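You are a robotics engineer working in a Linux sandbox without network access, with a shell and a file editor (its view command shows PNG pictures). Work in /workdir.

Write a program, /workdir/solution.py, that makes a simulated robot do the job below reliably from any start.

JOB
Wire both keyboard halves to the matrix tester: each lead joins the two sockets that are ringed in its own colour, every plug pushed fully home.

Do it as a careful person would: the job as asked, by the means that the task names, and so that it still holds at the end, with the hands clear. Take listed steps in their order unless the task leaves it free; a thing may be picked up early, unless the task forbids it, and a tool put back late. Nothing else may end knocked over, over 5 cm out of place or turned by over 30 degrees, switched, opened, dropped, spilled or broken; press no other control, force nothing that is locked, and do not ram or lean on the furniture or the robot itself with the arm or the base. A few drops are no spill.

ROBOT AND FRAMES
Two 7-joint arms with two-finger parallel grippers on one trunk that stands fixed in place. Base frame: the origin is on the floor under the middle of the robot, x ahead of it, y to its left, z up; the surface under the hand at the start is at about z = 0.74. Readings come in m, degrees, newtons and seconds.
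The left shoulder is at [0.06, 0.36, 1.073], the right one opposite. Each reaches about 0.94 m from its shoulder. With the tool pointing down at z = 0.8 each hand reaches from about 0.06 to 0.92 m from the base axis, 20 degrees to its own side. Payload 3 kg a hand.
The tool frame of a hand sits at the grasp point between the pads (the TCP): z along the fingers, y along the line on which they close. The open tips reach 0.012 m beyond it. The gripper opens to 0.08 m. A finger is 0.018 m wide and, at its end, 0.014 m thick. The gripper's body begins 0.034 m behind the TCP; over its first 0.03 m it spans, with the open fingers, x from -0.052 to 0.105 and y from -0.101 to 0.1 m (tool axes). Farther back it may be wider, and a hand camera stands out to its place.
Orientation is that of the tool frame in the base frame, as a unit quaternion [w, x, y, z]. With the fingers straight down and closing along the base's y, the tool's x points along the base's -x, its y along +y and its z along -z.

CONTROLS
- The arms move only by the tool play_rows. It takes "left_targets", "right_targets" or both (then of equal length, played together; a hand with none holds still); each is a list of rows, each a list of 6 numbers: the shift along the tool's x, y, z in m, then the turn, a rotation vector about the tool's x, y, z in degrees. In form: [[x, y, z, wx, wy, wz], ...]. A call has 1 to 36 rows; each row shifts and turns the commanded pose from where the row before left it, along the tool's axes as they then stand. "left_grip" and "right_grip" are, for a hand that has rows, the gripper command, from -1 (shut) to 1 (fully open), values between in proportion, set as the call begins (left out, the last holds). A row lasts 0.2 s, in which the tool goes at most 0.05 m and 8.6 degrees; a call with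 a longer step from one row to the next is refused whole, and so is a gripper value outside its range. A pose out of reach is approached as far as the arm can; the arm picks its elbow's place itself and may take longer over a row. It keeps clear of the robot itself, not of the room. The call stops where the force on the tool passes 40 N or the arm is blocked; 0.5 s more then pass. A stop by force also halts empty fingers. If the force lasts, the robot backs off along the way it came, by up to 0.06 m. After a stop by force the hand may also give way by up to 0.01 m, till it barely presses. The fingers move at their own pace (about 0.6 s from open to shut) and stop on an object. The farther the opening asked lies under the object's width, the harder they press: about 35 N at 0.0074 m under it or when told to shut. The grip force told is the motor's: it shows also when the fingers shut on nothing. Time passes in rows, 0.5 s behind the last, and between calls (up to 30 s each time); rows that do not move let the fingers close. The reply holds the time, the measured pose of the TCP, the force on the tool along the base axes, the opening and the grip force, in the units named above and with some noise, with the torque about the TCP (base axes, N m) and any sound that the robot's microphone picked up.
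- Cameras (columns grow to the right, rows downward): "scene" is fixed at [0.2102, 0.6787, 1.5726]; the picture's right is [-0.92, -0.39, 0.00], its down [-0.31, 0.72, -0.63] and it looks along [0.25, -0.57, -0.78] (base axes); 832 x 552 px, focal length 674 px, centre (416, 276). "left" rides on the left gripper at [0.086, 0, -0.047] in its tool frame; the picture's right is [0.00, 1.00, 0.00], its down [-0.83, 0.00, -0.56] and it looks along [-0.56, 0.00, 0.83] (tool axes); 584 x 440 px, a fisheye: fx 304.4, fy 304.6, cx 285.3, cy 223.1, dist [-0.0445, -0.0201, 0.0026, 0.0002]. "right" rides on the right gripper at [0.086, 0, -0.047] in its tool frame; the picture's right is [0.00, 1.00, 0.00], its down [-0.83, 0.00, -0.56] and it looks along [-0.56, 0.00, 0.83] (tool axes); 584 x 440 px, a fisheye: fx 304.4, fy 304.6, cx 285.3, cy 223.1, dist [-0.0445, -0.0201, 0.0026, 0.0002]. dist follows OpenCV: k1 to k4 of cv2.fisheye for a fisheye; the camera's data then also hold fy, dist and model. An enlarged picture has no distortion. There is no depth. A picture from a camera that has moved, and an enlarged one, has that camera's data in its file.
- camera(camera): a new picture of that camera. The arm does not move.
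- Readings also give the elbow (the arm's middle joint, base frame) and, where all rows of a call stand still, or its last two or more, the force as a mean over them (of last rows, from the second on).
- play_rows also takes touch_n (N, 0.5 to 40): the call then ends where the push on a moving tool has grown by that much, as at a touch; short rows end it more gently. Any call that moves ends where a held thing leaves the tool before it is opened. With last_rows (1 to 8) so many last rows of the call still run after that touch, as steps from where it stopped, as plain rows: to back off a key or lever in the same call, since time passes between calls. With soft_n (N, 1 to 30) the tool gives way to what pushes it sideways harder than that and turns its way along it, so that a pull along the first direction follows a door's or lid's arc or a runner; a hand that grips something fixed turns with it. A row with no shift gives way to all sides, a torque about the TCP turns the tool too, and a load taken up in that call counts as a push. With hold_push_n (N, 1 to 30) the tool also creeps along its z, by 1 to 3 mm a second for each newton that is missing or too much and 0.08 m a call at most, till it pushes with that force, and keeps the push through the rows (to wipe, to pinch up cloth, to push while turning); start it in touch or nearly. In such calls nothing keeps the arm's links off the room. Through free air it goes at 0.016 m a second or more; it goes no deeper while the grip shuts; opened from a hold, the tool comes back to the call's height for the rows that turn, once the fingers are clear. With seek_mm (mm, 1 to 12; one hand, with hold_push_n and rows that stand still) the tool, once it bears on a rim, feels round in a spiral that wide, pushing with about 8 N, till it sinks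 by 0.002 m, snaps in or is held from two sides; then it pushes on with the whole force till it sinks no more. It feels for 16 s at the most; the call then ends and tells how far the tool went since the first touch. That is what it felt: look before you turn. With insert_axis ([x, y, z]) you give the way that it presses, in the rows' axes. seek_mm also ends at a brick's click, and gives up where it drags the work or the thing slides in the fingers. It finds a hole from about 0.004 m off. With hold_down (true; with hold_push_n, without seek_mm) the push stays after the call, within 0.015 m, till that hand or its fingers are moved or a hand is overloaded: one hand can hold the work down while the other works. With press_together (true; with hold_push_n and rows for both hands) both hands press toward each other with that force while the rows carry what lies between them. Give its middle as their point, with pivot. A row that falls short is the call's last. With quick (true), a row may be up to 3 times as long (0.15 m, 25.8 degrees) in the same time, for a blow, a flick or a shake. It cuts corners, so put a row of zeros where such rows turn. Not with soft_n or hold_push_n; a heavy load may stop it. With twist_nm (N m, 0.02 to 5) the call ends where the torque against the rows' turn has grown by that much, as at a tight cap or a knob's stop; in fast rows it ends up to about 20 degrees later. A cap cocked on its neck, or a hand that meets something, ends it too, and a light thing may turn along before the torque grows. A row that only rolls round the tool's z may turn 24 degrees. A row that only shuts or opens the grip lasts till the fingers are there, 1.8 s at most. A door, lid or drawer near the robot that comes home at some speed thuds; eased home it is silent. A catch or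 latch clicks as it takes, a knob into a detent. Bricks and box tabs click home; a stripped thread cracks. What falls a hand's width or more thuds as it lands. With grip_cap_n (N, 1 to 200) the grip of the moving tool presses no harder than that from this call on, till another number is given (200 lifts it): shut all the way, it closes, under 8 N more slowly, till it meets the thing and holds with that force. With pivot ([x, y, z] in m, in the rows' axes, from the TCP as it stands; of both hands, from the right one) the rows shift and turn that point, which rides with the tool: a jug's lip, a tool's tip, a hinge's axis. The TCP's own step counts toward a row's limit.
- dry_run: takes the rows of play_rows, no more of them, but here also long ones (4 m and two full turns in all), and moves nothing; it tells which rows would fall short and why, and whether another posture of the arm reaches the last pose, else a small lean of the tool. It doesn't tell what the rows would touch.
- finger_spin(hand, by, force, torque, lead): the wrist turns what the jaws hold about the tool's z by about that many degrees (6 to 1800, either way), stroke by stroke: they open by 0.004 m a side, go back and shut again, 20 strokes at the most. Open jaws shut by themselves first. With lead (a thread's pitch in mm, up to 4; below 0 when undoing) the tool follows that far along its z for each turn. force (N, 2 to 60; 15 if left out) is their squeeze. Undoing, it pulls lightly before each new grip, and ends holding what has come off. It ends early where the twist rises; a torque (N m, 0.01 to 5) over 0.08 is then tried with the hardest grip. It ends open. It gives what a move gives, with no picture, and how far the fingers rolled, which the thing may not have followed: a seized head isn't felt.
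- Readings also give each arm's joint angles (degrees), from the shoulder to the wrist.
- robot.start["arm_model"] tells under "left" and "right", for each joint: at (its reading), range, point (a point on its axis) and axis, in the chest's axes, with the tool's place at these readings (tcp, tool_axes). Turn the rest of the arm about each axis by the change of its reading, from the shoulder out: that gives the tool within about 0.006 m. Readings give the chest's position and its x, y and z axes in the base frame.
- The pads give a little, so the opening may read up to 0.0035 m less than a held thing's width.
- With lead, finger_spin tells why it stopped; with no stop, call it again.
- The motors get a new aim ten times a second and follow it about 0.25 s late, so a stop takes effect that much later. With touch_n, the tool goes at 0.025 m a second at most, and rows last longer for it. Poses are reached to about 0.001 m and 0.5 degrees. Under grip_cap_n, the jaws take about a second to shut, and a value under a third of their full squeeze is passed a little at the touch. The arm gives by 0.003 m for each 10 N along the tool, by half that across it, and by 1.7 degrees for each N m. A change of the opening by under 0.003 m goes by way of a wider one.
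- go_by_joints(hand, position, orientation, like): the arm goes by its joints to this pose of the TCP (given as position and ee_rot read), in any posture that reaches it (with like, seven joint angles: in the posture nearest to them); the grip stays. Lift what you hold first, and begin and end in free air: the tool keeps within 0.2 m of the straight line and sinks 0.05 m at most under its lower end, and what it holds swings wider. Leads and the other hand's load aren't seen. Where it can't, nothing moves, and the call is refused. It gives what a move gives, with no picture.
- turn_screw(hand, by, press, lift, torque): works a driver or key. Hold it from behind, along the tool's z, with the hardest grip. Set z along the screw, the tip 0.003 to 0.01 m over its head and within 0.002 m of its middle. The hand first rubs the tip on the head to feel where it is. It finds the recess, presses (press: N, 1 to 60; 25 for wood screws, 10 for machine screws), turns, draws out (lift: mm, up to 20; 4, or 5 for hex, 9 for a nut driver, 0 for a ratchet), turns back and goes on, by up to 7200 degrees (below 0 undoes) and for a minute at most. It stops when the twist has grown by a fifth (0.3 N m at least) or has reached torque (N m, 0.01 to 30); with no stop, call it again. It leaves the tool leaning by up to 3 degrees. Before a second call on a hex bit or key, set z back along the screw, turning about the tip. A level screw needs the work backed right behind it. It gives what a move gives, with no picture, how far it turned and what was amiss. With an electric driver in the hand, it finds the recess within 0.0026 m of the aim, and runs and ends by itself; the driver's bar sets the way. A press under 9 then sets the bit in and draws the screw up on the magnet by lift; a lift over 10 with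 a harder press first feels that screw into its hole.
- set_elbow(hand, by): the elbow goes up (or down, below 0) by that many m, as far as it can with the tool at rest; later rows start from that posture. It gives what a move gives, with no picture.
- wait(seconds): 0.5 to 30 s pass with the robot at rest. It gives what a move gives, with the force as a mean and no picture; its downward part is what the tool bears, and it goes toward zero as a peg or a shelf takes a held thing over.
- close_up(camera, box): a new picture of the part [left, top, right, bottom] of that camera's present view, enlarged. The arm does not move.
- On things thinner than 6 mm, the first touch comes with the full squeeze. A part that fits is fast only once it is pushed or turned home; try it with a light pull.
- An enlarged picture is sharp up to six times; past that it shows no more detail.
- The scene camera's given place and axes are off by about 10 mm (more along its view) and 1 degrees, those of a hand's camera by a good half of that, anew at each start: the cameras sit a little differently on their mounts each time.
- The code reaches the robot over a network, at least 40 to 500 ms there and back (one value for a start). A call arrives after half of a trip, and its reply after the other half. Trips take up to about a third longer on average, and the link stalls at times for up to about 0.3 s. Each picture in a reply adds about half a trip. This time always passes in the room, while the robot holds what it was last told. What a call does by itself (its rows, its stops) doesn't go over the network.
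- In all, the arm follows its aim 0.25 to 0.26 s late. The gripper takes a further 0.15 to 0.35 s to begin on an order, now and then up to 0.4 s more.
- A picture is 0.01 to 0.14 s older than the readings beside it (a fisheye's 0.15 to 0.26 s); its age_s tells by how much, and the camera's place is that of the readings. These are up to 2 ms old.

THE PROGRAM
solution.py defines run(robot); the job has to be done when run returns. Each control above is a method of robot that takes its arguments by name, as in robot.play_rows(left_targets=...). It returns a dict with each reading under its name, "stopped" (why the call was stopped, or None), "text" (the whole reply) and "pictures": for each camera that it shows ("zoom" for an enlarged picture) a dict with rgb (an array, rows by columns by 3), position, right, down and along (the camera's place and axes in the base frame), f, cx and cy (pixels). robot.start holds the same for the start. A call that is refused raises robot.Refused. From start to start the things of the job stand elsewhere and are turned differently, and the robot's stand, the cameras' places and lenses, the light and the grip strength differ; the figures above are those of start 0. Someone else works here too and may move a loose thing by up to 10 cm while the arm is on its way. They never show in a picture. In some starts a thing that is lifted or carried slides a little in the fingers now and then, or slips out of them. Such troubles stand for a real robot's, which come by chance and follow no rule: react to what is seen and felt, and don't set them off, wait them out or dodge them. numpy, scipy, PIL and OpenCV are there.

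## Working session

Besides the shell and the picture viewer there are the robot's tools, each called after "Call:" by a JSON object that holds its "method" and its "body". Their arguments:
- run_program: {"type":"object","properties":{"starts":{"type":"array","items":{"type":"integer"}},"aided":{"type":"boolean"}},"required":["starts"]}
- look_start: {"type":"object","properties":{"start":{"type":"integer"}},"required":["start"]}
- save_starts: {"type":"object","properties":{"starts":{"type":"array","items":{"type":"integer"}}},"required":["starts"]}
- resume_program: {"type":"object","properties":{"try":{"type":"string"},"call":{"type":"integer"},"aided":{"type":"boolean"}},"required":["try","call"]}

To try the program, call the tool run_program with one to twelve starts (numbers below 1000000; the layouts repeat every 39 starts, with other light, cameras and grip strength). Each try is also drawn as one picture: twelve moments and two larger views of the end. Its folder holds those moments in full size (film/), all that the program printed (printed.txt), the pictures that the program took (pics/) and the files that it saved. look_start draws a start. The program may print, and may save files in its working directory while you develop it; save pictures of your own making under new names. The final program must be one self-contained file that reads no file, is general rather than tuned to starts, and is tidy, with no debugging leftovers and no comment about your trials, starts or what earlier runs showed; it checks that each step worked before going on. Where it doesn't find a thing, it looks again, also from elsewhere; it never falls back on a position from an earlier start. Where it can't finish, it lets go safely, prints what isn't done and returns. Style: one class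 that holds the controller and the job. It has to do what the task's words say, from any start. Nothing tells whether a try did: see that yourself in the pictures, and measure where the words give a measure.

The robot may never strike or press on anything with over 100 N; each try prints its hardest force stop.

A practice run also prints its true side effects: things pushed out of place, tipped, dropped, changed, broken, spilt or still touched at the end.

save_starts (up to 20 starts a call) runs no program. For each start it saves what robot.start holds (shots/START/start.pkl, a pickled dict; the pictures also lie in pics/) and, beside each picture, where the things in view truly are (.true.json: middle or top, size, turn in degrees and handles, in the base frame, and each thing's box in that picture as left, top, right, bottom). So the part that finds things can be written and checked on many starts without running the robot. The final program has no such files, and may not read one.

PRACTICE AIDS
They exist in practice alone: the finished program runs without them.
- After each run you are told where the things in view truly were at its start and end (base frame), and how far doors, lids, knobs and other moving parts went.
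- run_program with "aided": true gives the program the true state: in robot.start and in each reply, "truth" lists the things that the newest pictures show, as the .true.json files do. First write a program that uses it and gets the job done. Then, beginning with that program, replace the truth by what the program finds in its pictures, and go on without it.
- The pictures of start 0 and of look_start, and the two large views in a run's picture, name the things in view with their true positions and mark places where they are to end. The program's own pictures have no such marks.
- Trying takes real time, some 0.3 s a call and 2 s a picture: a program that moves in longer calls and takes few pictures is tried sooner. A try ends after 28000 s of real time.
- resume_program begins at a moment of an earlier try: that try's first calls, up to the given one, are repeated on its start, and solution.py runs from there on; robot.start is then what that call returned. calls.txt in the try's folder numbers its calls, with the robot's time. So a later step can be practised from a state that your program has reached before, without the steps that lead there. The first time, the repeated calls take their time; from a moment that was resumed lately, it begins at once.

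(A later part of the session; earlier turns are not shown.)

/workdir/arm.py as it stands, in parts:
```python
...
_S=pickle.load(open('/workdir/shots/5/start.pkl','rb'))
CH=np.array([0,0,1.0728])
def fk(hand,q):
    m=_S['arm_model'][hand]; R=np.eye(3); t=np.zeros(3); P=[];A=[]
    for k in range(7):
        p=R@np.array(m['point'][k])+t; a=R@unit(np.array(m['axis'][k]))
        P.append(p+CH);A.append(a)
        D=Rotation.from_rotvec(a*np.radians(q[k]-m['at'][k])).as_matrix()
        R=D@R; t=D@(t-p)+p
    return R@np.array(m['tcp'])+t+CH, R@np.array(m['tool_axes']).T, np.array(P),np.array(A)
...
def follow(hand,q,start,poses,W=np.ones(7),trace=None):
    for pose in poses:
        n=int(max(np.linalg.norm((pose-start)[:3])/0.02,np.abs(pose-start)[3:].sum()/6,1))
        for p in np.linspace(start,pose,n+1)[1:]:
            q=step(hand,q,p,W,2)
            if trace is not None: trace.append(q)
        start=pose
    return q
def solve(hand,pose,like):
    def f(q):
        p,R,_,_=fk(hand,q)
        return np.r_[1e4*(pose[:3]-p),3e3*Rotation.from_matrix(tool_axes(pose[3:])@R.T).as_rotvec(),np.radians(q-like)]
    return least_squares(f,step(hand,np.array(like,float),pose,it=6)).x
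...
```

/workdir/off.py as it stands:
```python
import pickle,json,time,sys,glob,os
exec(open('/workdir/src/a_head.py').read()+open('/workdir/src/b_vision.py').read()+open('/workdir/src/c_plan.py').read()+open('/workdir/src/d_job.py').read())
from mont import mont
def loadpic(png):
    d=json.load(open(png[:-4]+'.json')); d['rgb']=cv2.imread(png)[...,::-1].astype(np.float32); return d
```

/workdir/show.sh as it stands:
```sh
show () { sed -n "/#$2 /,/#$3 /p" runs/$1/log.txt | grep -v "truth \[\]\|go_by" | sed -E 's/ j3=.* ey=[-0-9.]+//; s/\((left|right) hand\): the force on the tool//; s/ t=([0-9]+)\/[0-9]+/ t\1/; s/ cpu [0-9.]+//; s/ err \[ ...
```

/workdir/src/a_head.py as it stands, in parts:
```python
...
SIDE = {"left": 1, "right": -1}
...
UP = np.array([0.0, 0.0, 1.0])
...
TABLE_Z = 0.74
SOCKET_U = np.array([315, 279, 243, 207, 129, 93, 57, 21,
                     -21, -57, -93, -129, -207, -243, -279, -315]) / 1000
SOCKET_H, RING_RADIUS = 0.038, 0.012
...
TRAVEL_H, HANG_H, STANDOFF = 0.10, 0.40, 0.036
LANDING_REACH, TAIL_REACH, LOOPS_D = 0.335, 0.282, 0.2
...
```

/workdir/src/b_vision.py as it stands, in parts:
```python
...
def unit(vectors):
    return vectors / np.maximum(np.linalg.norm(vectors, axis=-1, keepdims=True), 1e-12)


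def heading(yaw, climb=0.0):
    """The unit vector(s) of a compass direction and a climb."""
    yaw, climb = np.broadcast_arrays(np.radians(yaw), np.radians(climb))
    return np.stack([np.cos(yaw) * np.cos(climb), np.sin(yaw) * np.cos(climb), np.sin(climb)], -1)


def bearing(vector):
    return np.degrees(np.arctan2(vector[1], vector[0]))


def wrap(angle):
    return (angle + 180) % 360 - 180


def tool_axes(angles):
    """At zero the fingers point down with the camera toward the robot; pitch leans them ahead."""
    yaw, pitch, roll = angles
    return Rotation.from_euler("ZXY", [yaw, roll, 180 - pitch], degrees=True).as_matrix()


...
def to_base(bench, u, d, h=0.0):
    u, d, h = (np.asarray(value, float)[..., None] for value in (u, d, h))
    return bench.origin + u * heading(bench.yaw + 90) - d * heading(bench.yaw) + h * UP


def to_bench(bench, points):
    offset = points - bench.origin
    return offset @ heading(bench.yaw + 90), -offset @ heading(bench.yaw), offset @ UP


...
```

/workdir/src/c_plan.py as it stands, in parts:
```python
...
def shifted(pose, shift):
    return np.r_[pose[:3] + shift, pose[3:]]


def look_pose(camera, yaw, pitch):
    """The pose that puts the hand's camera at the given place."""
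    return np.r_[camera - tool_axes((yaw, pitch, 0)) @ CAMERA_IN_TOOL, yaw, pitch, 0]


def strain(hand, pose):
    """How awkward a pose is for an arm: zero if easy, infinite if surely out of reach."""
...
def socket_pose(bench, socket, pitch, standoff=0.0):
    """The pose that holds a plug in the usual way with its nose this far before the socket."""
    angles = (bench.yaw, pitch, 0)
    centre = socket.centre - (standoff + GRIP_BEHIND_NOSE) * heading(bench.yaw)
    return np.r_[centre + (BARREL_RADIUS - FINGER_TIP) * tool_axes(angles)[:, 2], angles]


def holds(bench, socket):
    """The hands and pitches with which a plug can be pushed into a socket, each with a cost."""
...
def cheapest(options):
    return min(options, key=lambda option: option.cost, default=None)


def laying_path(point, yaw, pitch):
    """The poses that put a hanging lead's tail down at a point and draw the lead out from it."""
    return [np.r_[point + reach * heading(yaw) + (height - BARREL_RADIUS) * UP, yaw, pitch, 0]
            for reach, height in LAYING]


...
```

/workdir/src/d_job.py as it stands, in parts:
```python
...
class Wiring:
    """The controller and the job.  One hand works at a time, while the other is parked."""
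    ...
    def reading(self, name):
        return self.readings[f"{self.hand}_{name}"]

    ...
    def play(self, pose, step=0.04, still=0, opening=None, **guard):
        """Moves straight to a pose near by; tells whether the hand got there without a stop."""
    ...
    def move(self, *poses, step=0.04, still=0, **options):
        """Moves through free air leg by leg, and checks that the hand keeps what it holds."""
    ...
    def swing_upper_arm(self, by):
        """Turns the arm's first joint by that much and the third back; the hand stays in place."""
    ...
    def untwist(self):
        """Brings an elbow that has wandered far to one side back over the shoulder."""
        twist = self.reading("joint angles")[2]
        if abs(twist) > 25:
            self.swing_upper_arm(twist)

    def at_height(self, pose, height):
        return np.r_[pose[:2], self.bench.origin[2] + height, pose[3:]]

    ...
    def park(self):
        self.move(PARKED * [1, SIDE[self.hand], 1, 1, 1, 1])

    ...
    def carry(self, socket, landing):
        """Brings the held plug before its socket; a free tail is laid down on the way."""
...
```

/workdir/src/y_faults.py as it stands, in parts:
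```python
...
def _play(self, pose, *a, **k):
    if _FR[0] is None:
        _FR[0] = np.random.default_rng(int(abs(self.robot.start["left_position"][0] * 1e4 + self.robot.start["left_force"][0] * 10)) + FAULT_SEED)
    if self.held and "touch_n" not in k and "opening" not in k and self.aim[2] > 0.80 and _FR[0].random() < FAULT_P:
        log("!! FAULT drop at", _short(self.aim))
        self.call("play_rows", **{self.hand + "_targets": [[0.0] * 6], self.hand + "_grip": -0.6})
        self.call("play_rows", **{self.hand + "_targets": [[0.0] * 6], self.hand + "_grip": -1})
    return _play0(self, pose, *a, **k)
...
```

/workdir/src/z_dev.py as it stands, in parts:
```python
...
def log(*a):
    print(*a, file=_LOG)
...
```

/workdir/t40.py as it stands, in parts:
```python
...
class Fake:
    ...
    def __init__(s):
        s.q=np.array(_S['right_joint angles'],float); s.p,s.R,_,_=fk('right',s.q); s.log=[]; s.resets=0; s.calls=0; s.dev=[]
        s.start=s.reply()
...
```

```bash
cd /workdir && sed -n "/#340 /,/#403 /p" runs/015_start86/log.txt | grep -v "truth\|fit\|choices\|camera\|close_up" | sed -E 's/\((left|right) hand\): the force on the tool//; s/ t=([0-9]+)\/[0-9]+//; s/ cpu [0-9.]+//; s/ err \[[^]]*\]//; s/ F \[[^]]*\] w [0-9.]+//' | cut -c1-130; python3 -c "
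import pickle
S=pickle.load(open('/workdir/shots/5/start.pkl','rb')); print(S['arm_model']['right']['range'], S['arm_model']['right']['axis'])"
```

```text
  #340 l 4 rows (0.5393 0.2736 0.7570 111.6 0.2 -0.0) j3=30,29,-16,103 ey=0.270  ch_n=3  
  #341 l 4 rows (0.5410 0.2733 0.7541 111.6 -0.3 -0.1) j3=29,30,-14,102 ey=0.269  ch_n=3  
  #342 l 1 rows (0.5410 0.2732 0.7541 111.6 -0.3 -0.1) j3=29,30,-14,102 ey=0.269  grip=-1  
> carry {hand=left u=0.315 colour=orange} None
  #343 l 2 rows (0.5405 0.2735 0.7653 111.6 -0.3 -0.1) j3=30,28,-16,103 ey=0.271   
  #344 l 4 rows (0.5557 0.2592 0.8376 111.5 -0.4 -0.0) j3=37,19,-24,111 ey=0.282   
  #345 l 7 rows (0.6379 0.2641 0.8383 56.0 -0.2 -0.4) j3=22,27,-12,58 ey=0.294   
  #346 l 7 rows (0.7186 0.2680 0.8378 0.7 -0.0 -0.1) j3=10,38,-2,7 ey=0.320   
  #347 l 3 rows (0.7201 0.2680 0.7844 0.3 -0.2 -0.2) j3=9,44,-2,7 ey=0.317   
> insert {hand=left u=0.315 colour=orange}
< home_pose [(0.7588 0.2655 0.7853 0.3 0.0 0.0), 0.01312]
  #349 l 3 rows (0.7405 0.2659 0.7834 0.3 0.1 -0.0) j3=9,47,-2,7 ey=0.314  ch_n=7  
  #350 l 1 rows (0.7407 0.2652 0.7860 0.5 0.1 -0.0) j3=10,47,-2,7 ey=0.315  ch_n=7  
  #351 l 1 rows (0.7408 0.2654 0.7846 0.3 0.1 -0.0) j3=10,47,-2,7 ey=0.315  ch_n=7  
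  #352 l 1 rows (0.7411 0.2653 0.7850 -0.0 -0.2 0.1) j3=10,47,-2,7 ey=0.315  ch_n=7  
  #353 l 10 rows (0.7489 0.2655 0.7853 -0.0 -0.3 0.2) j3=9,48,-2,7 ey=0.316  ch_n=9  
< enter True
  #354 l 7 rows (0.7586 0.2657 0.7853 0.1 -0.6 0.0) j3=9,50,-2,7 ey=0.319   snap
  #355 l 3 rows (0.7585 0.2657 0.7852 0.1 -0.1 0.0) j3=9,50,-2,7 ey=0.317   
< press_home True
  #356 l 1 rows (0.7585 0.2657 0.7852 0.1 -0.1 0.0) j3=9,50,-2,7 ey=0.317  grip=-0.53  
  #357 l 2 rows (0.7587 0.2655 0.8373 0.1 -0.2 0.0) j3=9,44,-2,7 ey=0.317   
> survey left 0.2 0.17
  #358 l 3 rows (0.7131 0.2097 0.9090 0.4 -9.8 -0.2) j3=12,37,-0,11 ey=0.304  grip=1  
  #359 l 4 rows (0.6667 0.1528 0.9827 0.5 -20.0 0.1) j3=15,33,2,17 ey=0.294  grip=1  
> pick {hand=left pose=(0.5860 0.3428 0.7553 84.5 10.0 0.0) plug={colour=green middle=(0.5865 0.3474 0.7461) yaw=84.5 match=0.9791
  #362 l 8 rows (0.6267 0.2477 0.9109 42.7 -4.8 -0.1) j3=16,19,-6,47 ey=0.321  grip=-0.53  
  #363 l 9 rows (0.5862 0.3436 0.8382 84.6 9.7 -0.0) j3=26,21,-22,94 ey=0.308  grip=-0.53  
  #365 l 15 rows (0.5862 0.3451 0.7657 84.6 9.7 -0.0) j3=23,32,-18,92 ey=0.295  ch_n=6  
  #366 l 4 rows (0.5860 0.3450 0.7580 84.5 9.7 -0.0) j3=23,33,-18,92 ey=0.291  ch_n=3  
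  #367 l 3 rows (0.5873 0.3434 0.7546 84.5 10.4 -0.2) j3=24,34,-18,93 ey=0.288  ch_n=3  
  #368 l 1 rows (0.5876 0.3438 0.7544 84.5 10.4 -0.2) j3=24,34,-19,93 ey=0.288  grip=-1  
> carry {hand=left u=0.021 colour=green} {cost=0 point=(0.5622 0.2669 0.7461) tail=(0.5723 0.2202 0.7461) yaw=-61.74}
  #369 l 2 rows (0.5874 0.3445 0.7665 84.5 10.4 -0.2) j3=24,32,-19,93 ey=0.289   
  #370 l 3 rows (0.5869 0.3440 0.8388 84.6 10.5 -0.1) j3=28,21,-24,94 ey=0.303   
  #371 l 7 rows (0.5862 0.3451 0.9888 84.5 10.5 -0.1) j3=30,2,-26,97 ey=0.346   
!! FAULT drop at (0.5877 0.3432 0.9902 84.4 10.5 0.0)
  #372 l 1 rows (0.5860 0.3452 0.9891 84.5 10.5 -0.2) j3=30,2,-26,97 ey=0.346  grip=-0.6  
  #373 l 1 rows (0.5860 0.3452 0.9891 84.6 10.5 -0.1) j3=30,2,-26,97 ey=0.346  grip=-1  
  #374 l 7 rows (0.5867 0.3464 1.1389 84.5 10.4 -0.2) j3=30,-7,-24,95 ey=0.371   
!! carry the plug has left the fingers
> let_go
  #375 l 1 rows (0.5866 0.3464 1.1391 84.6 10.5 -0.1) j3=30,-7,-24,95 ey=0.371  grip=-0.53  
  #376 l 1 rows (0.5866 0.3464 1.1391 84.6 10.5 -0.1) j3=30,-7,-24,95 ey=0.371   
> survey left 0.2 0.17
  #377 l 8 rows (0.6270 0.2481 1.0619 42.5 -5.1 -0.1) j3=31,8,-22,48 ey=0.323  grip=1  
  #378 l 9 rows (0.6660 0.1512 0.9855 0.6 -20.2 -0.1) j3=29,34,-15,12 ey=0.262  grip=1  
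> pick {hand=left pose=(0.5486 0.4646 0.7553 78.5 10.0 0.0) plug={colour=green middle=(0.5495 0.4691 0.7461) yaw=78.5 match=0.9229
  #381 l 5 rows (0.6273 0.2555 0.9358 26.4 -10.2 -0.4) j3=29,20,-22,25 ey=0.298  grip=-0.53  
  #382 l 5 rows (0.5873 0.3590 0.8886 52.8 -0.3 -0.0) j3=30,15,-29,44 ey=0.321  grip=-0.53  
  #383 l 6 rows (0.5480 0.4644 0.8385 78.8 9.9 0.0) j3=33,21,-40,63 ey=0.310  grip=-0.53  
  #385 l 15 rows (0.5478 0.4656 0.7655 77.1 10.0 0.1) j3=22,32,-27,56 ey=0.308  ch_n=6  
  #386 l 4 rows (0.5496 0.4674 0.7584 77.1 10.0 0.1) j3=20,33,-26,56 ey=0.310  ch_n=3  
  #387 l 4 rows (0.5487 0.4667 0.7557 77.1 10.0 0.1) j3=20,33,-26,56 ey=0.313  ch_n=3  
!! FAULT slide -3.9 1.9 -2
  #388 l 3 rows (0.5486 0.4633 0.7577 77.1 7.8 -0.0) j3=18,32,-23,54 ey=0.320  ch_n=4  
  #389 l 1 rows (0.5477 0.4632 0.7575 77.1 7.8 -0.0) j3=18,32,-23,54 ey=0.320  grip=-1  
  #390 l 1 rows (0.5484 0.4639 0.7659 77.1 7.7 0.0) j3=18,31,-24,54 ey=0.317   
  #391 l 1 rows (0.5483 0.4641 0.7663 77.1 9.7 -0.2) j3=21,32,-26,56 ey=0.314   
> carry {hand=left u=0.021 colour=green} {cost=0 point=(0.5622 0.2669 0.7461) tail=(0.5723 0.2202 0.7461) yaw=-61.74}
  #392 l 2 rows (0.5479 0.4635 0.7777 77.0 9.7 -0.1) j3=23,30,-28,57 ey=0.311   
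  #393 l 3 rows (0.5477 0.4638 0.8389 77.1 9.7 0.0) j3=32,21,-40,62 ey=0.312   
  #394 l 7 rows (0.5538 0.4283 0.9884 77.1 9.7 0.0) j3=46,-5,-52,85 ey=0.385   
  #395 l 7 rows (0.5594 0.3904 1.1378 77.1 9.7 -0.1) j3=49,-17,-44,90 ey=0.426   
  #396 l 6 rows (0.5731 0.3267 1.1377 30.7 9.9 -0.4) j3=58,-19,-48,51 ey=0.436   
  #397 l 6 rows (0.5861 0.2627 1.1382 -15.5 9.7 -0.1) j3=73,-20,-57,9 ey=0.440   
  #398 l 10 rows (0.6001 0.1985 1.1373 -61.4 10.0 -0.0) j3=95,-16,-75,-37 ey=0.418   
  #399 l 6 rows (0.6193 0.1615 1.0386 -61.4 10.0 -0.0) j3=129,-18,-108,-33 ey=0.404   
  #400 l 6 rows (0.6580 0.0916 0.9785 -61.4 10.0 -0.0) j3=152,-34,-123,-20 ey=0.399   
  #401 l 5 rows (0.6896 0.0290 0.9091 -61.4 10.0 -0.0) j3=161,-55,-121,-9 ey=0.387   
  #402 l 4 rows (0.7125 -0.0152 0.8498 -61.4 9.9 -0.1) j3=164,-80,-106,-3 ey=0.369   
!! FAULT drop at (0.7137 -0.0149 0.8502 -61.7 9.9 0.0)
  #403 l 1 rows (0.7120 -0.0156 0.8493 -61.5 9.9 -0.1) j3=164,-80,-106,-3 ey=0.371  grip=-0.6  thud
[[-164.0, 164.0], [-99.0, 99.0], [-164.0, 164.0], [6.0, 174.0], [-164.0, 164.0], [-33.0, 179.0], [-209.0, 119.0]] [[0.0, 0.0, 1.0], [-0.1663, 0.9861, 0.0], [0.085, 0.0143, 0.9963], [-0.2443, 0.9697, 0.0069], [0.7914, 0.2035, -0.5765], [-0.249, 0.9685, 0.0], [-0.0001, 0.0, -1.0]]
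```

```bash
cd /workdir && cat > t43.py <<'EOF'
# validate the offline arm model on logged stretches
from arm import *
for run,h,a,b in (('015_start86','left',378,402),('015_start80','right',309,327)):
    q=None
    for line in open(f'runs/{run}/log.txt'):
        m=re.match(r'\s+#(\d+) t=\S+ %s (\d+) rows \((.*?)\).*j3=(\S+) ey=(\S+)'%h[0],line)
        if m and a<=int(m[1])<=b:
            new=np.array(m[3].split(),float); j=np.array(m[4].split(','),float)
            if q is None:
                like=np.array([j[0],j[1],j[2],110,0,70,j[3]])
                def f(q):
                    p,R,_,_=fk(h,q); return np.r_[1e4*(new[:3]-p),3e3*Rotation.from_matrix(tool_axes(new[3:])@R.T).as_rotvec(),q[0]-j[0]]
                q=least_squares(f,like).x
            else: q=follow(h,q,pose,[new])
            if int(m[2])>3: print(m[1],'real',j,'sim',q[[0,1,2,6]].round())
            pose=new
EOF
python3 t43.py
```

```text
378 real [ 29.  34. -15.  12.] sim [ 29.  34. -16.  11.]
381 real [ 29.  20. -22.  25.] sim [ 30.  20. -23.  25.]
382 real [ 30.  15. -29.  44.] sim [ 31.  15. -31.  43.]
383 real [ 33.  21. -40.  63.] sim [ 33.  21. -41.  63.]
385 real [ 22.  32. -27.  56.] sim [ 22.  32. -27.  56.]
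386 real [ 20.  33. -26.  56.] sim [ 21.  33. -26.  55.]
387 real [ 20.  33. -26.  56.] sim [ 21.  33. -26.  55.]
394 real [ 46.  -5. -52.  85.] sim [ 50.  -6. -55.  85.]
395 real [ 49. -17. -44.  90.] sim [ 51. -18. -46.  91.]
396 real [ 58. -19. -48.  51.] sim [ 61. -20. -50.  52.]
397 real [ 73. -20. -57.   9.] sim [ 75. -21. -59.  10.]
398 real [ 95. -16. -75. -37.] sim [ 98. -20. -76. -34.]
399 real [ 129.  -18. -108.  -33.] sim [ 128.  -20. -105.  -31.]
400 real [ 152.  -34. -123.  -20.] sim [ 152.  -34. -123.  -20.]
401 real [ 161.  -55. -121.   -9.] sim [ 168.  -47. -132.  -15.]
402 real [ 164.  -80. -106.   -3.] sim [ 177.  -58. -137.  -14.]
311 real [ -9. -32.  25.  26.] sim [ -9. -32.  25.  26.]
312 real [-13. -17.  45.  65.] sim [-14. -18.  46.  64.]
313 real [ 11.   8.  31. 119.] sim [-16.  14.  58. 127.]
314 real [ 93.  37. -44. 119.] sim [ 11.  35.  41. 164.]
316 real [ 93.  48. -42. 112.] sim [ 15.  44.  35. 168.]
317 real [ 92.  49. -41. 112.] sim [ 16.  45.  34. 169.]
318 real [ 91.  49. -40. 111.] sim [ 16.  46.  34. 168.]
323 real [ 88.  51. -41. 110.] sim [ 15.  47.  34. 165.]
326 real [103.  20. -61.  91.] sim [-16.  18.  56. 127.]
327 real [ 96. -23. -67. 100.] sim [-25. -18.  58.  62.]
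```

```bash
cd /workdir && python3 - <<'EOF'
import pickle
S=pickle.load(open('/workdir/shots/5/start.pkl','rb')); print(S['arm_model']['left']['range'])
EOF
cat > t44.py <<'EOF'
# offline arm simulation of whole pick/carry cycles, both hands, with joint limits
import sys
from arm import *
from arm import _S
HAND=sys.argv[3]; sg=-SIDE[HAND]; CY=0.05*sg; rng=np.random.default_rng(int(sys.argv[1])); RULE=sys.argv[4]
LIM=np.array(_S['arm_model'][HAND]['range'],float)
AX=np.array([unit(np.array(a,float)) for a in _S['arm_model'][HAND]['axis']]); PT=np.array(_S['arm_model'][HAND]['point'],float); AT=np.array(_S['arm_model'][HAND]['at'],float)
TCP=np.array(_S['arm_model'][HAND]['tcp']); TA=np.array(_S['arm_model'][HAND]['tool_axes']).T
KK=np.array([[[0,-a[2],a[1]],[a[2],0,-a[0]],[-a[1],a[0],0]] for a in AX]); K2=KK@KK
def fk(hand,q):
    th=np.radians(q-AT); Ds=np.eye(3)+np.sin(th)[:,None,None]*KK+(1-np.cos(th))[:,None,None]*K2
    R=np.eye(3); t=np.zeros(3); P=np.empty((7,3)); A=np.empty((7,3))
    for k in range(7):
        P[k]=R@PT[k]+t; A[k]=R@AX[k]; R=R@Ds[k]; t=P[k]-R@PT[k]
    return R@TCP+t+CH,R@TA,P+CH,A
def err(R1,R):
    M=R1@R.T; return 0.5*np.array([M[2,1]-M[1,2],M[0,2]-M[2,0],M[1,0]-M[0,1]])
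def jac(q,p1,R1):
    p,R,P,A=fk(HAND,q); return np.r_[np.cross(A,p-P).T,A.T],np.r_[p1-p,err(R1,R)]
def ik(q,p1,R1,it,like=None):
    for _ in range(it):
        J,e=jac(q,p1,R1); W=np.ones(7)
        for _ in range(3):
            pull=np.zeros(7) if like is None else 0.5*W*np.radians(like-q)
            d=np.degrees(pull+W*(J.T@np.linalg.solve((J*W)@J.T+1e-5*np.eye(6),e-J@pull)))
            out=((q+d<LIM[:,0])&(q<=LIM[:,0]+1e-6)|(q+d>LIM[:,1])&(q>=LIM[:,1]-1e-6))&(W>0)
            if not out.any(): break
            W[out]=0
        d*=min(1,15/max(np.abs(d).max(),1e-9))
        q=np.clip(q+d,*LIM.T)
    return q
class Fake:
    class Refused(Exception): pass
    def __init__(s):
        s.q=np.array(_S[HAND+'_joint angles'],float); s.p,s.R,_,_=fk(HAND,s.q); s.log=[]; s.resets=0; s.calls=0; s.dev=[]
        s.start=s.reply(); s.start.update({k.replace(HAND,'right'):v for k,v in s.start.items()})
    def reply(s):
        p,R,P,A=fk(HAND,s.q); x,y,z,w=Rotation.from_matrix(R).as_quat()
        return {HAND+'_position':p,HAND+'_ee_rot':[w,x,y,z],HAND+'_joint angles':s.q,HAND+'_width':0.011,'text':'','stopped':None}
    def note(s):
        p,R,P,A=fk(HAND,s.q); b=sg*bearing(p-[.06,-.36*sg,0]); s.log.append((sg*(P[3][1]-CY)+0.47+0.0008*max(b,0),s.tag,s.q.round(),p.round(2)))
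    def play_rows(s,**k):
        s.calls+=1
        for r in k[HAND+'_targets']:
            s.p=s.p+s.R@r[:3]; s.R=s.R@Rotation.from_rotvec(r[3:],degrees=True).as_matrix(); s.q=ik(s.q,s.p,s.R,3); s.note()
        if np.linalg.norm(fk(HAND,s.q)[0]-s.p)>0.002: s.q=ik(s.q,s.p,s.R,12)
        return s.reply()
    def go_by_joints(s,hand,position,orientation,like):
        s.resets+=1; q0=s.q; like=np.array(like); s.q=ik(ik(np.clip(like,*LIM.T),s.p,s.R,12,like),s.p,s.R,6); s.note()
        s.dev.append((np.linalg.norm(fk(HAND,(q0+s.q)/2)[0]-s.p),bool(W.held)))
        return s.reply()
exec(open('rules.py').read())
res=[]; fails=0
for trial in range(int(sys.argv[2])):
    F=Fake(); W=Wiring(F); W.hand=HAND; W.aim=W.pose(); F.tag='park'
    bench=W.bench=Record(origin=np.array([rng.choice([.523,.573,.623,.673,.773]),CY,0.74]),yaw=0)
    plan=[]
    while len(plan)<4:
        su=sg*rng.choice(SOCKET_U[8:]); sock=Record(u=su,hand=HAND,centre=to_base(bench,su,0,SOCKET_H))
        sock.mate=Record(centre=to_base(bench,-0.336*sg-su,0,SOCKET_H))
        u=rng.uniform(-0.48,0.08); yaw=sg*((90 if u>-0.24 else -90)+rng.uniform(-25,25)) if rng.random()<0.8 else rng.uniform(-180,180)
        pitch=cheapest(holds(bench,sock)).pitch
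        pose=min([np.r_[to_base(bench,sg*u,rng.uniform(0.07,0.29),0.013),yaw+t,pitch,0] for t in (-360,0,360)],key=lambda p:strain(HAND,p)+0.03*max(abs(p[3])-150,0))
        if max(strain(HAND,pose),strain(HAND,shifted(pose,0.1*UP)))>2.5: continue
        landing=None
        if len(plan)%2==0:
            yaw=180-np.sign(-0.168*sg-su)*rng.uniform(50,80); pt=to_base(bench,su,0.052,0.006)+LANDING_REACH*heading(yaw)
            if abs(to_bench(bench,pt)[0])>0.45: continue
            landing=Record(point=pt,yaw=wrap(yaw+180))
            if max(strain(HAND,p) for p in laying_path(pt,landing.yaw,0))>9: continue
        plan.append((sock,pose,landing))
    try:
        W.park()
        for sock,pose,landing in plan:
            F.tag='survey'; W.move(look_pose(to_base(bench,-0.2*sg,0.17,0.32),0,-20)); W.untwist()
            F.tag='pick'; W.move(W.at_height(pose,TRAVEL_H)); W.play(pose); W.held=True
            F.tag='carry'; W.carry(sock,landing); W.held=None
            F.tag='insert'; W.play(socket_pose(bench,sock,pose[4])); W.move(W.at_height(W.aim,TRAVEL_H))
        F.tag='park'; W.park()
    except Setback: fails+=1; print('FAIL',F.tag,bench.origin[0],pose.round(2),W.aim.round(2),F.q.round())
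    m=min(F.log,key=lambda x:x[0]); res.append((m,bench.origin[0],F.resets,F.calls,max([d for d,h in F.dev if h] or [0]),max(abs(x[2][0]) for x in F.log)))
if HAND=='right':
  for m,x,r,c,d,j in sorted(res,key=lambda r:r[0][0])[:4]: print('%.3f'%m[0],*m[1:],x)
print(HAND,RULE,'fails',fails,'wall<0:',sum(r[0][0]<0 for r in res),'j1>110:',sum(r[5]>110 for r in res),'resets %.1f calls %.0f'%(np.mean([r[2] for r in res]),np.mean([r[3] for r in res])),'dev',np.sort([r[4] for r in res])[-3:])
EOF
cat > rules.py <<'EOF'
def _sym(slack):
    def f(self):
        mirror=-SIDE[self.hand]
        swing, lean, twist = self.reading("joint angles")[:3]*[mirror,1,mirror]
        wanted = max(np.clip(lean / 2, -15, 15), swing + twist - 25)
        near = lean < 15 if swing > wanted else lean > -15
        if abs(swing-wanted) > (12 if near else slack) and self.aim[2] > TABLE_Z + 0.9 * TRAVEL_H:
            self.swing_upper_arm(mirror*np.clip(wanted - swing, -35, 35))
    return f
if RULE.startswith('sym'): Wiring.spare_wall=_sym(float(RULE[3:]))
EOF
(time python3 t44.py 1 60 right old) 2>&1 | tail -12 & python3 t44.py 1 60 left old | tail -8; wait
```

```text
[[-164.0, 164.0], [-99.0, 99.0], [-164.0, 164.0], [6.0, 174.0], [-164.0, 164.0], [-33.0, 179.0], [-209.0, 119.0]]
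left old fails 0 wall<0: 28 j1>110: 7 resets 1.0 calls 71 dev [0 0 0]
FAIL pick 0.573 [   0.42   -0.25    0.75 -106.13    0.      0.  ] [   0.42   -0.25    0.84 -101.97   -0.21    0.11] [ 23.   1.  -5. 160.   1.  18. 119.]
-0.119 survey [124. -72. -81. 123. -52.  95.  69.] [ 0.47 -0.15  0.99] 0.573
-0.118 survey [124. -71. -81. 123. -51.  94.  68.] [ 0.47 -0.15  0.99] 0.573
0.018 carry [-15.  15.  -1. 165. -22.  -1.  95.] [ 0.38 -0.41  0.76] 0.623
0.020 carry [ -16.   28.   15.  136.  -23.   18. -135.] [ 0.55 -0.34  0.76] 0.673
right old fails 1 wall<0: 2 j1>110: 7 resets 9.8 calls 70 dev [0.006 0.006 0.03 ]

real	1m20.590s
user	1m19.655s
sys	0m0.259s
```

```bash
cd /workdir && (for r in sym45 sym25; do python3 t44.py 1 100 right $r | tail -7; done > /tmp/r.txt) & (cd /workdir; for r in sym45 sym25; do python3 t44.py 1 100 left $r | tail -4; done > /tmp/l.txt); wait; cat /tmp/r.txt /tmp/l.txt
```

```text
FAIL pick 0.573 [   0.42   -0.25    0.75 -106.13    0.      0.  ] [   0.42   -0.25    0.84 -101.97   -0.21    0.11] [ 23.   1.  -5. 160.   1.  18. 119.]
-0.153 carry [ -94.   51.  124.  129.  -40.   87. -181.] [ 0.48 -0.28  1.14] 0.623
0.011 pick [-16.  20.   2. 158. -19.   2. 108.] [ 0.42 -0.42  0.75] 0.573
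0.016 carry [-16.  15.  -1. 165. -30.  -0.  96.] [ 0.38 -0.41  0.76] 0.573
0.017 pick [-14.  22.   3. 153. -13.   5.  68.] [ 0.45 -0.42  0.75] 0.523
right sym45 fails 1 wall<0: 1 j1>110: 7 resets 10.3 calls 71 dev [0.021 0.026 0.03 ]
FAIL pick 0.573 [   0.42   -0.25    0.75 -106.13    0.      0.  ] [   0.42   -0.25    0.84 -101.97   -0.21    0.11] [ 23.   1.  -5. 160.   1.  18. 119.]
-0.153 carry [ -94.   51.  124.  129.  -40.   87. -181.] [ 0.48 -0.28  1.14] 0.623
0.011 pick [-16.  20.   2. 158. -19.   2. 108.] [ 0.42 -0.42  0.75] 0.573
0.016 carry [-16.  15.  -1. 165. -30.  -0.  96.] [ 0.38 -0.41  0.76] 0.573
0.016 carry [-17.  18.   6. 158. -22.   4. 103.] [ 0.42 -0.4   0.76] 0.523
right sym25 fails 1 wall<0: 1 j1>110: 7 resets 10.3 calls 71 dev [0.016 0.026 0.03 ]
FAIL pick 0.573 [  0.42   0.25   0.75 106.13   0.     0.  ] [  0.42   0.25   0.84 101.9   -0.21  -0.11] [ 21.   1.  -4. 160.   1.  18. 119.]
FAIL carry 0.523 [  0.25  -0.12   0.75 -67.59   0.     0.  ] [ 0.46  0.03  1.14 78.64 -0.61  0.51] [-124.    8.  164.  117.   -1.   70.  119.]
FAIL carry 0.523 [  0.25  -0.07   0.75 -75.17   0.     0.  ] [ 0.43 -0.    1.14 73.68 -0.51  0.42] [-119.    7.  164.  116.   -1.   71.  119.]
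left sym45 fails 3 wall<0: 58 j1>110: 32 resets 23.4 calls 70 dev [0.03  0.033 0.043]
FAIL pick 0.573 [  0.42   0.25   0.75 106.13   0.     0.  ] [  0.42   0.25   0.84 101.9   -0.21  -0.11] [ 21.   1.  -4. 160.   1.  18. 119.]
FAIL carry 0.523 [  0.25  -0.12   0.75 -67.59   0.     0.  ] [ 0.46  0.03  1.14 78.64 -0.61  0.51] [-124.    8.  164.  117.   -1.   70.  119.]
FAIL carry 0.523 [  0.25  -0.07   0.75 -75.17   0.     0.  ] [ 0.43 -0.    1.14 73.68 -0.51  0.42] [-119.    7.  164.  116.   -1.   71.  119.]
left sym25 fails 3 wall<0: 58 j1>110: 23 resets 24.1 calls 70 dev [0.03  0.033 0.043]
```

```bash
cd /workdir && sed -i 's/mirror=-SIDE\[self.hand\]/mirror=1/' rules.py && (for r in sym45; do python3 t44.py 2 200 right $r | tail -9; done > /tmp/r.txt) & (cd /workdir; sleep 1; for r in sym999; do python3 t44.py 2 200 right $r | tail -9; done > /tmp/l.txt); wait; cat /tmp/r.txt /tmp/l.txt
```

```text
FAIL pick 0.573 [   0.4    -0.22    0.75 -103.1     0.      0.  ] [  0.4   -0.22   0.84 -97.79  -0.21   0.04] [ 33.   1. -11. 162.   1.  18. 119.]
-0.213 carry [-84.  76. 131. 139. -49. 104.   5.] [ 0.4  -0.27  1.14] 0.573
-0.158 carry [-85.  53. 109. 134. -51.  77.  -6.] [ 0.5  -0.26  1.04] 0.673
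0.003 carry [-22.  17.   4. 161. -27.   3. 109.] [ 0.4  -0.42  0.76] 0.523
0.010 pick [-16.  19.   0. 160. -17.   0.  92.] [ 0.41 -0.43  0.75] 0.623
right sym45 fails 1 wall<0: 2 j1>110: 9 resets 9.6 calls 71 dev [0.027 0.028 0.029]
FAIL pick 0.573 [   0.4    -0.22    0.75 -103.1     0.      0.  ] [  0.4   -0.22   0.84 -97.79  -0.21   0.04] [ 33.   1. -11. 162.   1.  18. 119.]
-0.264 pick [ 79. -84. -90. 152. -83.  82. 119.] [ 0.44 -0.36  0.87] 0.623
-0.213 carry [-84.  76. 131. 139. -49. 104.   5.] [ 0.4  -0.27  1.14] 0.573
-0.158 carry [-85.  53. 109. 134. -51.  77.  -6.] [ 0.5  -0.26  1.04] 0.673
0.003 carry [-22.  17.   4. 161. -27.   3. 110.] [ 0.4  -0.42  0.76] 0.523
right sym999 fails 1 wall<0: 3 j1>110: 17 resets 9.0 calls 71 dev [0.024 0.034 0.051]
```

```bash
cd /workdir && python3 - <<'EOF'
import re,glob
n=0
for f in sorted(glob.glob('runs/01[345]_*/log.txt')):
    ctx=None; hits={}
    for l in open(f):
        if l.startswith('> pick'): ctx=l; n+=1
        m=re.match(r'\s+#(\d+) t=\S+ (.) (\d+) rows \((.*?)\).*j3=(\S+) ey=(\S+)',l)
        if m:
            j=list(map(float,m[5].split(',')))
            if len(j)==4 and (j[3]>=116 or j[3]<=-206 or abs(j[0])>90): hits.setdefault(ctx,[]).append((m[1],j))
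    for c,h in hits.items():
        print(f[5:16],re.search(r'hand=(.).*?pose=\((.*?)\)',c).groups(),len(h),h[0],max(h,key=lambda x:abs(x[1][0])))
print(n)
EOF
```

```text
014_start39 ('l', '0.4752 0.2525 0.7530 98.5 0.0 0.0') 1 ('116', [3.0, 8.0, 11.0, 116.0]) ('116', [3.0, 8.0, 11.0, 116.0])
014_start39 ('l', '0.4549 0.2087 0.7530 106.0 0.0 0.0') 1 ('183', [55.0, 9.0, -31.0, 118.0]) ('183', [55.0, 9.0, -31.0, 118.0])
014_start39 ('r', '0.4390 -0.3329 0.7530 -112.5 0.0 0.0') 1 ('591', [-2.0, 2.0, 6.0, 117.0]) ('591', [-2.0, 2.0, 6.0, 117.0])
014_start40 ('l', '0.5695 0.2142 0.7533 102.5 0.0 0.0') 1 ('353', [15.0, 20.0, 1.0, 119.0]) ('353', [15.0, 20.0, 1.0, 119.0])
014_start41 ('l', '0.5104 0.3227 0.7532 108.5 0.0 0.0') 1 ('189', [-2.0, 10.0, 6.0, 116.0]) ('189', [-2.0, 10.0, 6.0, 116.0])
014_start41 ('l', '0.4396 0.2963 0.7532 112.5 0.0 0.0') 1 ('378', [42.0, 5.0, -29.0, 118.0]) ('378', [42.0, 5.0, -29.0, 118.0])
014_start41 ('r', '0.4367 -0.3046 0.7532 -112.5 0.0 0.0') 2 ('561', [30.0, 2.0, -21.0, 118.0]) ('569', [39.0, 5.0, -28.0, 118.0])
014_start47 ('r', '0.6383 -0.3397 0.7530 -130.0 0.0 0.0') 1 ('97', [31.0, 29.0, -29.0, 116.0]) ('97', [31.0, 29.0, -29.0, 116.0])
014_start47 ('l', '0.6141 -0.0151 0.7530 -92.5 0.0 0.0') 1 ('238', [-8.0, 34.0, 48.0, 116.0]) ('238', [-8.0, 34.0, 48.0, 116.0])
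014_start47 ('l', '0.5670 0.2146 0.7530 102.5 0.0 0.0') 1 ('335', [16.0, 19.0, 0.0, 118.0]) ('335', [16.0, 19.0, 0.0, 118.0])
014_start49 ('r', '0.4147 -0.1827 0.7532 96.0 0.0 0.0') 11 ('505', [-102.0, -23.0, 118.0, 33.0]) ('512', [-129.0, -33.0, 142.0, -24.0])
014_start51 ('l', '0.6073 0.3542 0.7530 88.5 0.0 0.0') 1 ('157', [42.0, 18.0, -7.0, 119.0]) ('157', [42.0, 18.0, -7.0, 119.0])
014_start54 ('r', '0.3166 -0.1017 0.7531 98.5 0.0 0.0') 1 ('477', [-95.0, -14.0, 113.0, 54.0]) ('477', [-95.0, -14.0, 113.0, 54.0])
014_start55 ('l', '0.6206 0.2141 0.7530 105.5 0.0 0.0') 3 ('94', [17.0, 26.0, -2.0, 119.0]) ('106', [46.0, 4.0, -32.0, 119.0])
014_start55 ('l', '0.5871 0.3011 0.7544 90.0 10.0 0.0') 1 ('385', [-0.0, 20.0, 8.0, 117.0]) ('385', [-0.0, 20.0, 8.0, 117.0])
014_start55 ('l', '0.5634 0.2096 0.7530 101.5 0.0 0.0') 1 ('425', [15.0, 19.0, 1.0, 119.0]) ('425', [15.0, 19.0, 1.0, 119.0])
014_start58 ('l', '0.5222 0.2694 0.7524 104.5 0.0 0.0') 1 ('311', [4.0, 13.0, 7.0, 119.0]) ('311', [4.0, 13.0, 7.0, 119.0])
014_start58 ('l', '0.4880 0.3180 0.7524 108.5 0.0 0.0') 1 ('381', [-3.0, 8.0, 9.0, 116.0]) ('381', [-3.0, 8.0, 9.0, 116.0])
015_start78 ('l', '0.4575 0.2076 0.7540 106.0 0.0 0.0') 2 ('157', [54.0, 8.0, -31.0, 118.0]) ('157', [54.0, 8.0, -31.0, 118.0])
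015_start78 ('l', '0.6022 -0.1937 0.7571 76.0 0.0 -8.0') 4 ('310', [56.0, 55.0, -14.0, 119.0]) ('312', [59.0, 64.0, -19.0, 116.0])
015_start78 ('r', '0.4265 -0.3258 0.7540 -118.5 0.0 0.0') 18 ('598', [-104.0, -36.0, 126.0, 69.0]) ('608', [-132.0, -42.0, 142.0, -17.0])
015_start80 ('l', '0.5110 0.3240 0.7537 108.5 0.0 0.0') 2 ('183', [29.0, -11.0, -24.0, 118.0]) ('183', [29.0, -11.0, -24.0, 118.0])
015_start80 ('r', '0.4355 0.0834 0.7545 -88.5 5.0 0.0') 13 ('313', [11.0, 8.0, 31.0, 119.0]) ('326', [103.0, 20.0, -61.0, 91.0])
015_start80 ('r', '0.4409 -0.3077 0.7537 -111.5 0.0 0.0') 2 ('710', [1.0, 3.0, 7.0, 120.0]) ('717', [35.0, 6.0, -24.0, 116.0])
015_start83 ('l', '0.4829 -0.0292 0.7539 96.0 0.0 0.0') 1 ('305', [78.0, 31.0, -36.0, 119.0]) ('305', [78.0, 31.0, -36.0, 119.0])
015_start83 ('r', '0.4752 -0.1211 0.7539 158.5 0.0 0.0') 15 ('431', [-104.0, -34.0, 128.0, 46.0]) ('440', [-122.0, -40.0, 144.0, -7.0])
015_start83 ('r', '0.4257 -0.3190 0.7539 -94.5 0.0 0.0') 4 ('610', [115.0, -42.0, -111.0, 42.0]) ('613', [142.0, -46.0, -115.0, 60.0])
015_start86 ('l', '0.5709 0.2594 0.7539 132.5 0.0 0.0') 1 ('161', [59.0, 26.0, -46.0, 118.0]) ('161', [59.0, 26.0, -46.0, 118.0])
015_start86 ('r', '0.5176 0.0329 0.7557 -86.0 14.0 0.0') 3 ('274', [10.0, 12.0, 26.0, 119.0]) ('289', [92.0, -18.0, -69.0, 92.0])
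015_start86 ('l', '0.5486 0.4646 0.7553 78.5 10.0 0.0') 12 ('398', [95.0, -16.0, -75.0, -37.0]) ('402', [164.0, -80.0, -106.0, -3.0])
015_start86 ('l', '0.5853 0.2083 0.7553 77.5 10.0 0.0') 3 ('413', [150.0, -77.0, -88.0, 50.0]) ('413', [150.0, -77.0, -88.0, 50.0])
015_start86 ('l', '0.5853 0.2077 0.7553 77.5 10.0 0.0') 3 ('419', [150.0, -75.0, -89.0, 50.0]) ('419', [150.0, -75.0, -89.0, 50.0])
015_start88 ('l', '0.4057 -0.0097 0.7537 -64.0 0.0 0.0') 1 ('281', [18.0, -4.0, 26.0, 117.0]) ('281', [18.0, -4.0, 26.0, 117.0])
015_start88 ('r', '0.4159 -0.1824 0.7537 96.0 0.0 0.0') 13 ('582', [-105.0, -21.0, 120.0, 35.0]) ('586', [-130.0, -30.0, 143.0, -23.0])
015_start94 ('l', '0.6219 0.2130 0.7538 105.5 0.0 0.0') 2 ('57', [21.0, 26.0, -7.0, 116.0]) ('66', [35.0, 4.0, -21.0, 118.0])
390
```

```bash
cd /workdir && python3 - <<'EOF'
s=open('t44.py').read()
s=s.replace("        if np.linalg.norm(fk(HAND,s.q)[0]-s.p)>0.002: s.q=ik(s.q,s.p,s.R,12)\n","        if np.linalg.norm(fk(HAND,s.q)[0]-s.p)>0.002: s.q=ik(s.q,s.p,s.R,12)\n        s.tr.append('%s %s %s'%(s.tag,s.q.round(),np.r_[s.p.round(2),round(Rotation.from_matrix(s.R).as_euler('ZXY',degrees=True)[0])]))\n")
s=s.replace("s.dev=[]","s.dev=[]; s.tr=[]").replace("        s.dev.append(","        s.tr.append('   swing %s'%s.q.round()); s.dev.append(")
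s=s.replace("    try:\n        W.park()","    if len(sys.argv)>5 and str(trial) not in sys.argv[5].split(','): continue\n    try:\n        W.park()")
s=s.replace("    m=min(F.log","    if len(sys.argv)>5:\n        k=[i for i,t in enumerate(F.tr) if abs(float(t.split('[')[1].split()[0]))>80]; print('\\n'.join(F.tr[max(k[0]-9,0):k[0]+6]) if k else 'none'); print()\n    m=min(F.log")
s=s.replace("max(abs(x[2][0]) for x in F.log)))","max(abs(x[2][0]) for x in F.log),trial))").replace("for m,x,r,c,d,j in","for m,x,r,c,d,j,t in").replace("*m[1:],x)","*m[1:],x,'trial',t)")
s+="print([r[6] for r in res if r[5]>110])\n"
open('t44.py','w').write(s)
EOF
python3 t44.py 2 200 right sym45 | tail -6
```

```text
-0.213 carry [-84.  76. 131. 139. -49. 104.   5.] [ 0.4  -0.27  1.14] 0.573 trial 147
-0.158 carry [-85.  53. 109. 134. -51.  77.  -6.] [ 0.5  -0.26  1.04] 0.673 trial 82
0.003 carry [-22.  17.   4. 161. -27.   3. 109.] [ 0.4  -0.42  0.76] 0.523 trial 168
0.010 pick [-16.  19.   0. 160. -17.   0.  92.] [ 0.41 -0.43  0.75] 0.623 trial 114
right sym45 fails 1 wall<0: 2 j1>110: 9 resets 9.6 calls 71 dev [0.027 0.028 0.029]
[20, 21, 32, 55, 84, 92, 111, 172, 178]
```

```bash
cd /workdir && python3 t44.py 2 200 right sym45 147,82,20,21,32,55 | tr -s ' ' | sed 's/\. / /g; s/\.\]/]/g' | head -100
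```

```text
carry [ 9 30 11 126 -13 25 31] [ 0.57 -0.16 0.78 0 ]
insert [ 8 34 11 118 -13 29 29] [ 0.61 -0.16 0.78 0 ]
insert [ 7 27 13 120 -11 34 28] [ 0.61 -0.16 0.84 0 ]
survey [ 4 17 18 121 -2 53 23] [ 0.56 -0.15 0.91 0 ]
survey [ 2 9 20 118 5 72 21] [ 0.52 -0.15 0.99 0 ]
pick [ 1 -6 19 151 18 39 56] [ 0.44 -0.21 0.91 -51 ]
pick [ -7 -7 29 171 13 16 111] [ 0.36 -0.27 0.84 -102 ]
pick [ 17 18 1 167 2 -4 118] [ 0.36 -0.27 0.75 -102 ]
carry [ 18 14 0 168 2 -2 118] [ 0.36 -0.27 0.76 -102 ]
carry [ 136 9 -109 167 29 18 101] [ 0.37 -0.25 0.84 -102 ]
 swing [127 15 -97 165 43 22 91]
carry [ 75 15 -54 149 29 25 46] [ 0.47 -0.24 0.84 -51 ]
 swing [ 45 9 -27 151 11 22 59]
carry [ 32 20 -16 132 11 29 6] [ 0.57 -0.23 0.84 0 ]
carry [ 29 28 -13 130 16 23 3] [ 0.57 -0.23 0.78 0 ]

carry [ 20 24 18 145 -33 14 -3] [ 0.38 -0.06 0.76 71 ]
carry [ 7 11 34 149 -16 23 -15] [ 0.38 -0.06 0.84 71 ]
carry [ 6 -16 38 145 13 48 -36] [ 0.38 -0.06 0.99 71 ]
carry [ 7 -26 32 131 14 72 -39] [ 0.38 -0.06 1.14 71 ]
carry [ -3 -36 41 134 23 76 17] [ 0.35 -0.06 1.14 9 ]
carry [-13 -49 48 136 34 83 71] [ 0.32 -0.06 1.14 -53 ]
carry [-15 -45 54 148 38 68 65] [ 0.34 -0.09 1.04 -53 ]
carry [-25 -36 57 153 37 55 56] [ 0.39 -0.16 0.98 -53 ]
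carry [-42 -19 68 154 30 37 53] [ 0.43 -0.21 0.91 -53 ]
carry [-97 -11 117 152 25 24 50] [ 0.46 -0.25 0.85 -53 ]
 swing [-87 -18 109 151 38 28 40]
carry [-105 -14 124 151 30 24 -8] [ 0.47 -0.27 0.84 0 ]
 swing [-93 -22 114 149 44 29 -18]
carry [-109 -29 132 146 59 25 -29] [ 0.47 -0.27 0.78 0 ]
insert [-112 -33 132 139 57 29 -28] [ 0.51 -0.27 0.78 0 ]

park [ 6 -16 1 140 0 57 7] [ 0.5 -0.3 1.05 0 ]
 swing [ -7 -17 14 140 5 57 4]
park [-10 -38 6 153 4 65 -7] [ 0.4 -0.38 1.08 0 ]
survey [ -5 -16 17 140 7 66 7] [ 0.46 -0.27 1.03 0 ]
survey [ -1 9 24 118 4 72 21] [ 0.52 -0.15 0.99 0 ]
pick [ -1 -4 24 149 18 39 57] [ 0.44 -0.18 0.91 -48 ]
pick [ -5 -4 34 167 7 16 118] [ 0.36 -0.21 0.84 -95 ]
pick [ 29 19 1 163 12 -1 114] [ 0.36 -0.21 0.75 -95 ]
carry [ 31 16 -1 163 12 1 114] [ 0.36 -0.21 0.76 -95 ]
carry [ 140 8 -106 166 26 18 104] [ 0.36 -0.21 0.84 -95 ]
 swing [132 13 -95 165 40 21 95]
carry [ 154 40 -128 156 37 58 92] [ 0.39 -0.21 0.99 -95 ]
 swing [ 144 51 -119 155 48 66 84]
carry [ 140 52 -132 136 36 85 86] [ 0.41 -0.21 1.14 -95 ]
 swing [ 129 62 -128 135 44 93 78]

pick [ 15 12 34 148 -17 23 -2] [ 0.33 -0.01 0.84 66 ]
pick [ 27 27 18 143 -37 13 13] [ 0.33 -0.01 0.75 66 ]
carry [ 25 25 20 144 -35 15 12] [ 0.33 -0.01 0.76 66 ]
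carry [ 12 12 36 148 -18 23 -1] [ 0.33 -0.01 0.84 66 ]
carry [ 10 -15 42 144 14 48 -25] [ 0.33 -0.01 0.99 66 ]
carry [ 11 -26 35 130 15 73 -27] [ 0.33 -0.01 1.14 66 ]
carry [ -1 -19 47 122 15 72 22] [ 0.36 0.02 1.14 18 ]
carry [-12 -9 60 113 9 72 76] [ 0.39 0.06 1.14 -31 ]
 swing [ 23 -5 27 114 2 71 80]
carry [124 17 -81 103 17 75 119] [ 0.42 0.09 1.14 -79 ]
 swing [124 16 -80 103 17 75 119]
carry [124 16 -80 119 18 60 114] [ 0.43 0.05 1.04 -79 ]
 swing [119 11 -73 119 12 59 119]
carry [120 4 -80 132 5 47 117] [ 0.45 -0.02 0.98 -79 ]
 swing [106 2 -65 132 2 47 119]

pick [-12 9 28 134 -23 39 -75] [ 0.56 -0.24 0.91 108 ]
 swing [ 4 8 12 135 -19 39 -78]
pick [ -8 10 16 141 -12 25 -144] [ 0.55 -0.28 0.88 162 ]
 swing [ 4 10 5 141 -7 25 -147]
pick [ -9 15 12 140 -7 26 -207] [ 0.55 -0.33 0.84 -144 ]
pick [ -5 29 7 137 -13 15 -203] [ 0.55 -0.33 0.75 -144 ]
carry [ -6 27 8 137 -12 16 -203] [ 0.55 -0.33 0.76 -144 ]
carry [ -9 15 12 140 -7 26 -207] [ 0.55 -0.33 0.84 -144 ]
 swing [ -4 15 7 140 -4 26 -209]
carry [-104 16 109 137 -19 50 -198] [ 0.54 -0.33 0.99 -144 ]
 swing [ -97 24 102 136 -30 53 -190]
carry [-107 33 122 123 -28 77 -189] [ 0.53 -0.33 1.14 -144 ]
 swing [ -97 43 118 122 -37 83 -182]
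carry [-108 35 125 126 -28 77 -134] [ 0.52 -0.32 1.14 163 ]
 swing [ -97 45 120 125 -38 84 -126]

carry [ 15 16 34 143 -20 26 -196] [ 0.35 0.01 0.84 -98 ]
carry [ -60 17 112 138 -21 50 -196] [ 0.36 0.01 0.99 -98 ]
 swing [ -51 26 104 137 -32 54 -188]
carry [ -59 33 121 123 -28 77 -189] [ 0.36 0.01 1.14 -98 ]
 swing [ -49 43 117 122 -38 83 -182]
carry [ -69 42 127 130 -33 81 -140] [ 0.37 -0.06 1.14 -148 ]
 swing [ -59 53 123 129 -42 88 -132]
carry [-78 52 131 135 -37 85 -92] [ 0.38 -0.13 1.14 162 ]
 swing [-68 62 127 134 -45 93 -85]
carry [-86 60 132 138 -40 91 -46] [ 0.39 -0.2 1.14 111 ]
 swing [-76 70 130 137 -47 99 -39]
carry [-93 67 133 140 -43 96 -2] [ 0.4 -0.27 1.14 61 ]
 swing [-84 76 131 139 -49 104 5]
carry [-81 76 117 146 -60 93 8] [ 0.42 -0.23 1.04 61 ]
 swing [-77 83 117 145 -63 99 11]

-0.213 carry [-84 76 131 139 -49 104 5] [ 0.4 -0.27 1.14] 0.573 trial 147
-0.158 carry [-85 53 109 134 -51 77 -6] [ 0.5 -0.26 1.04] 0.673 trial 82
0.053 carry [ 14 -35 4 141 2 73 -34] [ 0.41 -0.24 1.14] 0.623 trial 20
0.060 carry [ 7 -41 5 146 3 75 -61] [ 0.39 -0.28 1.14] 0.523 trial 21
```

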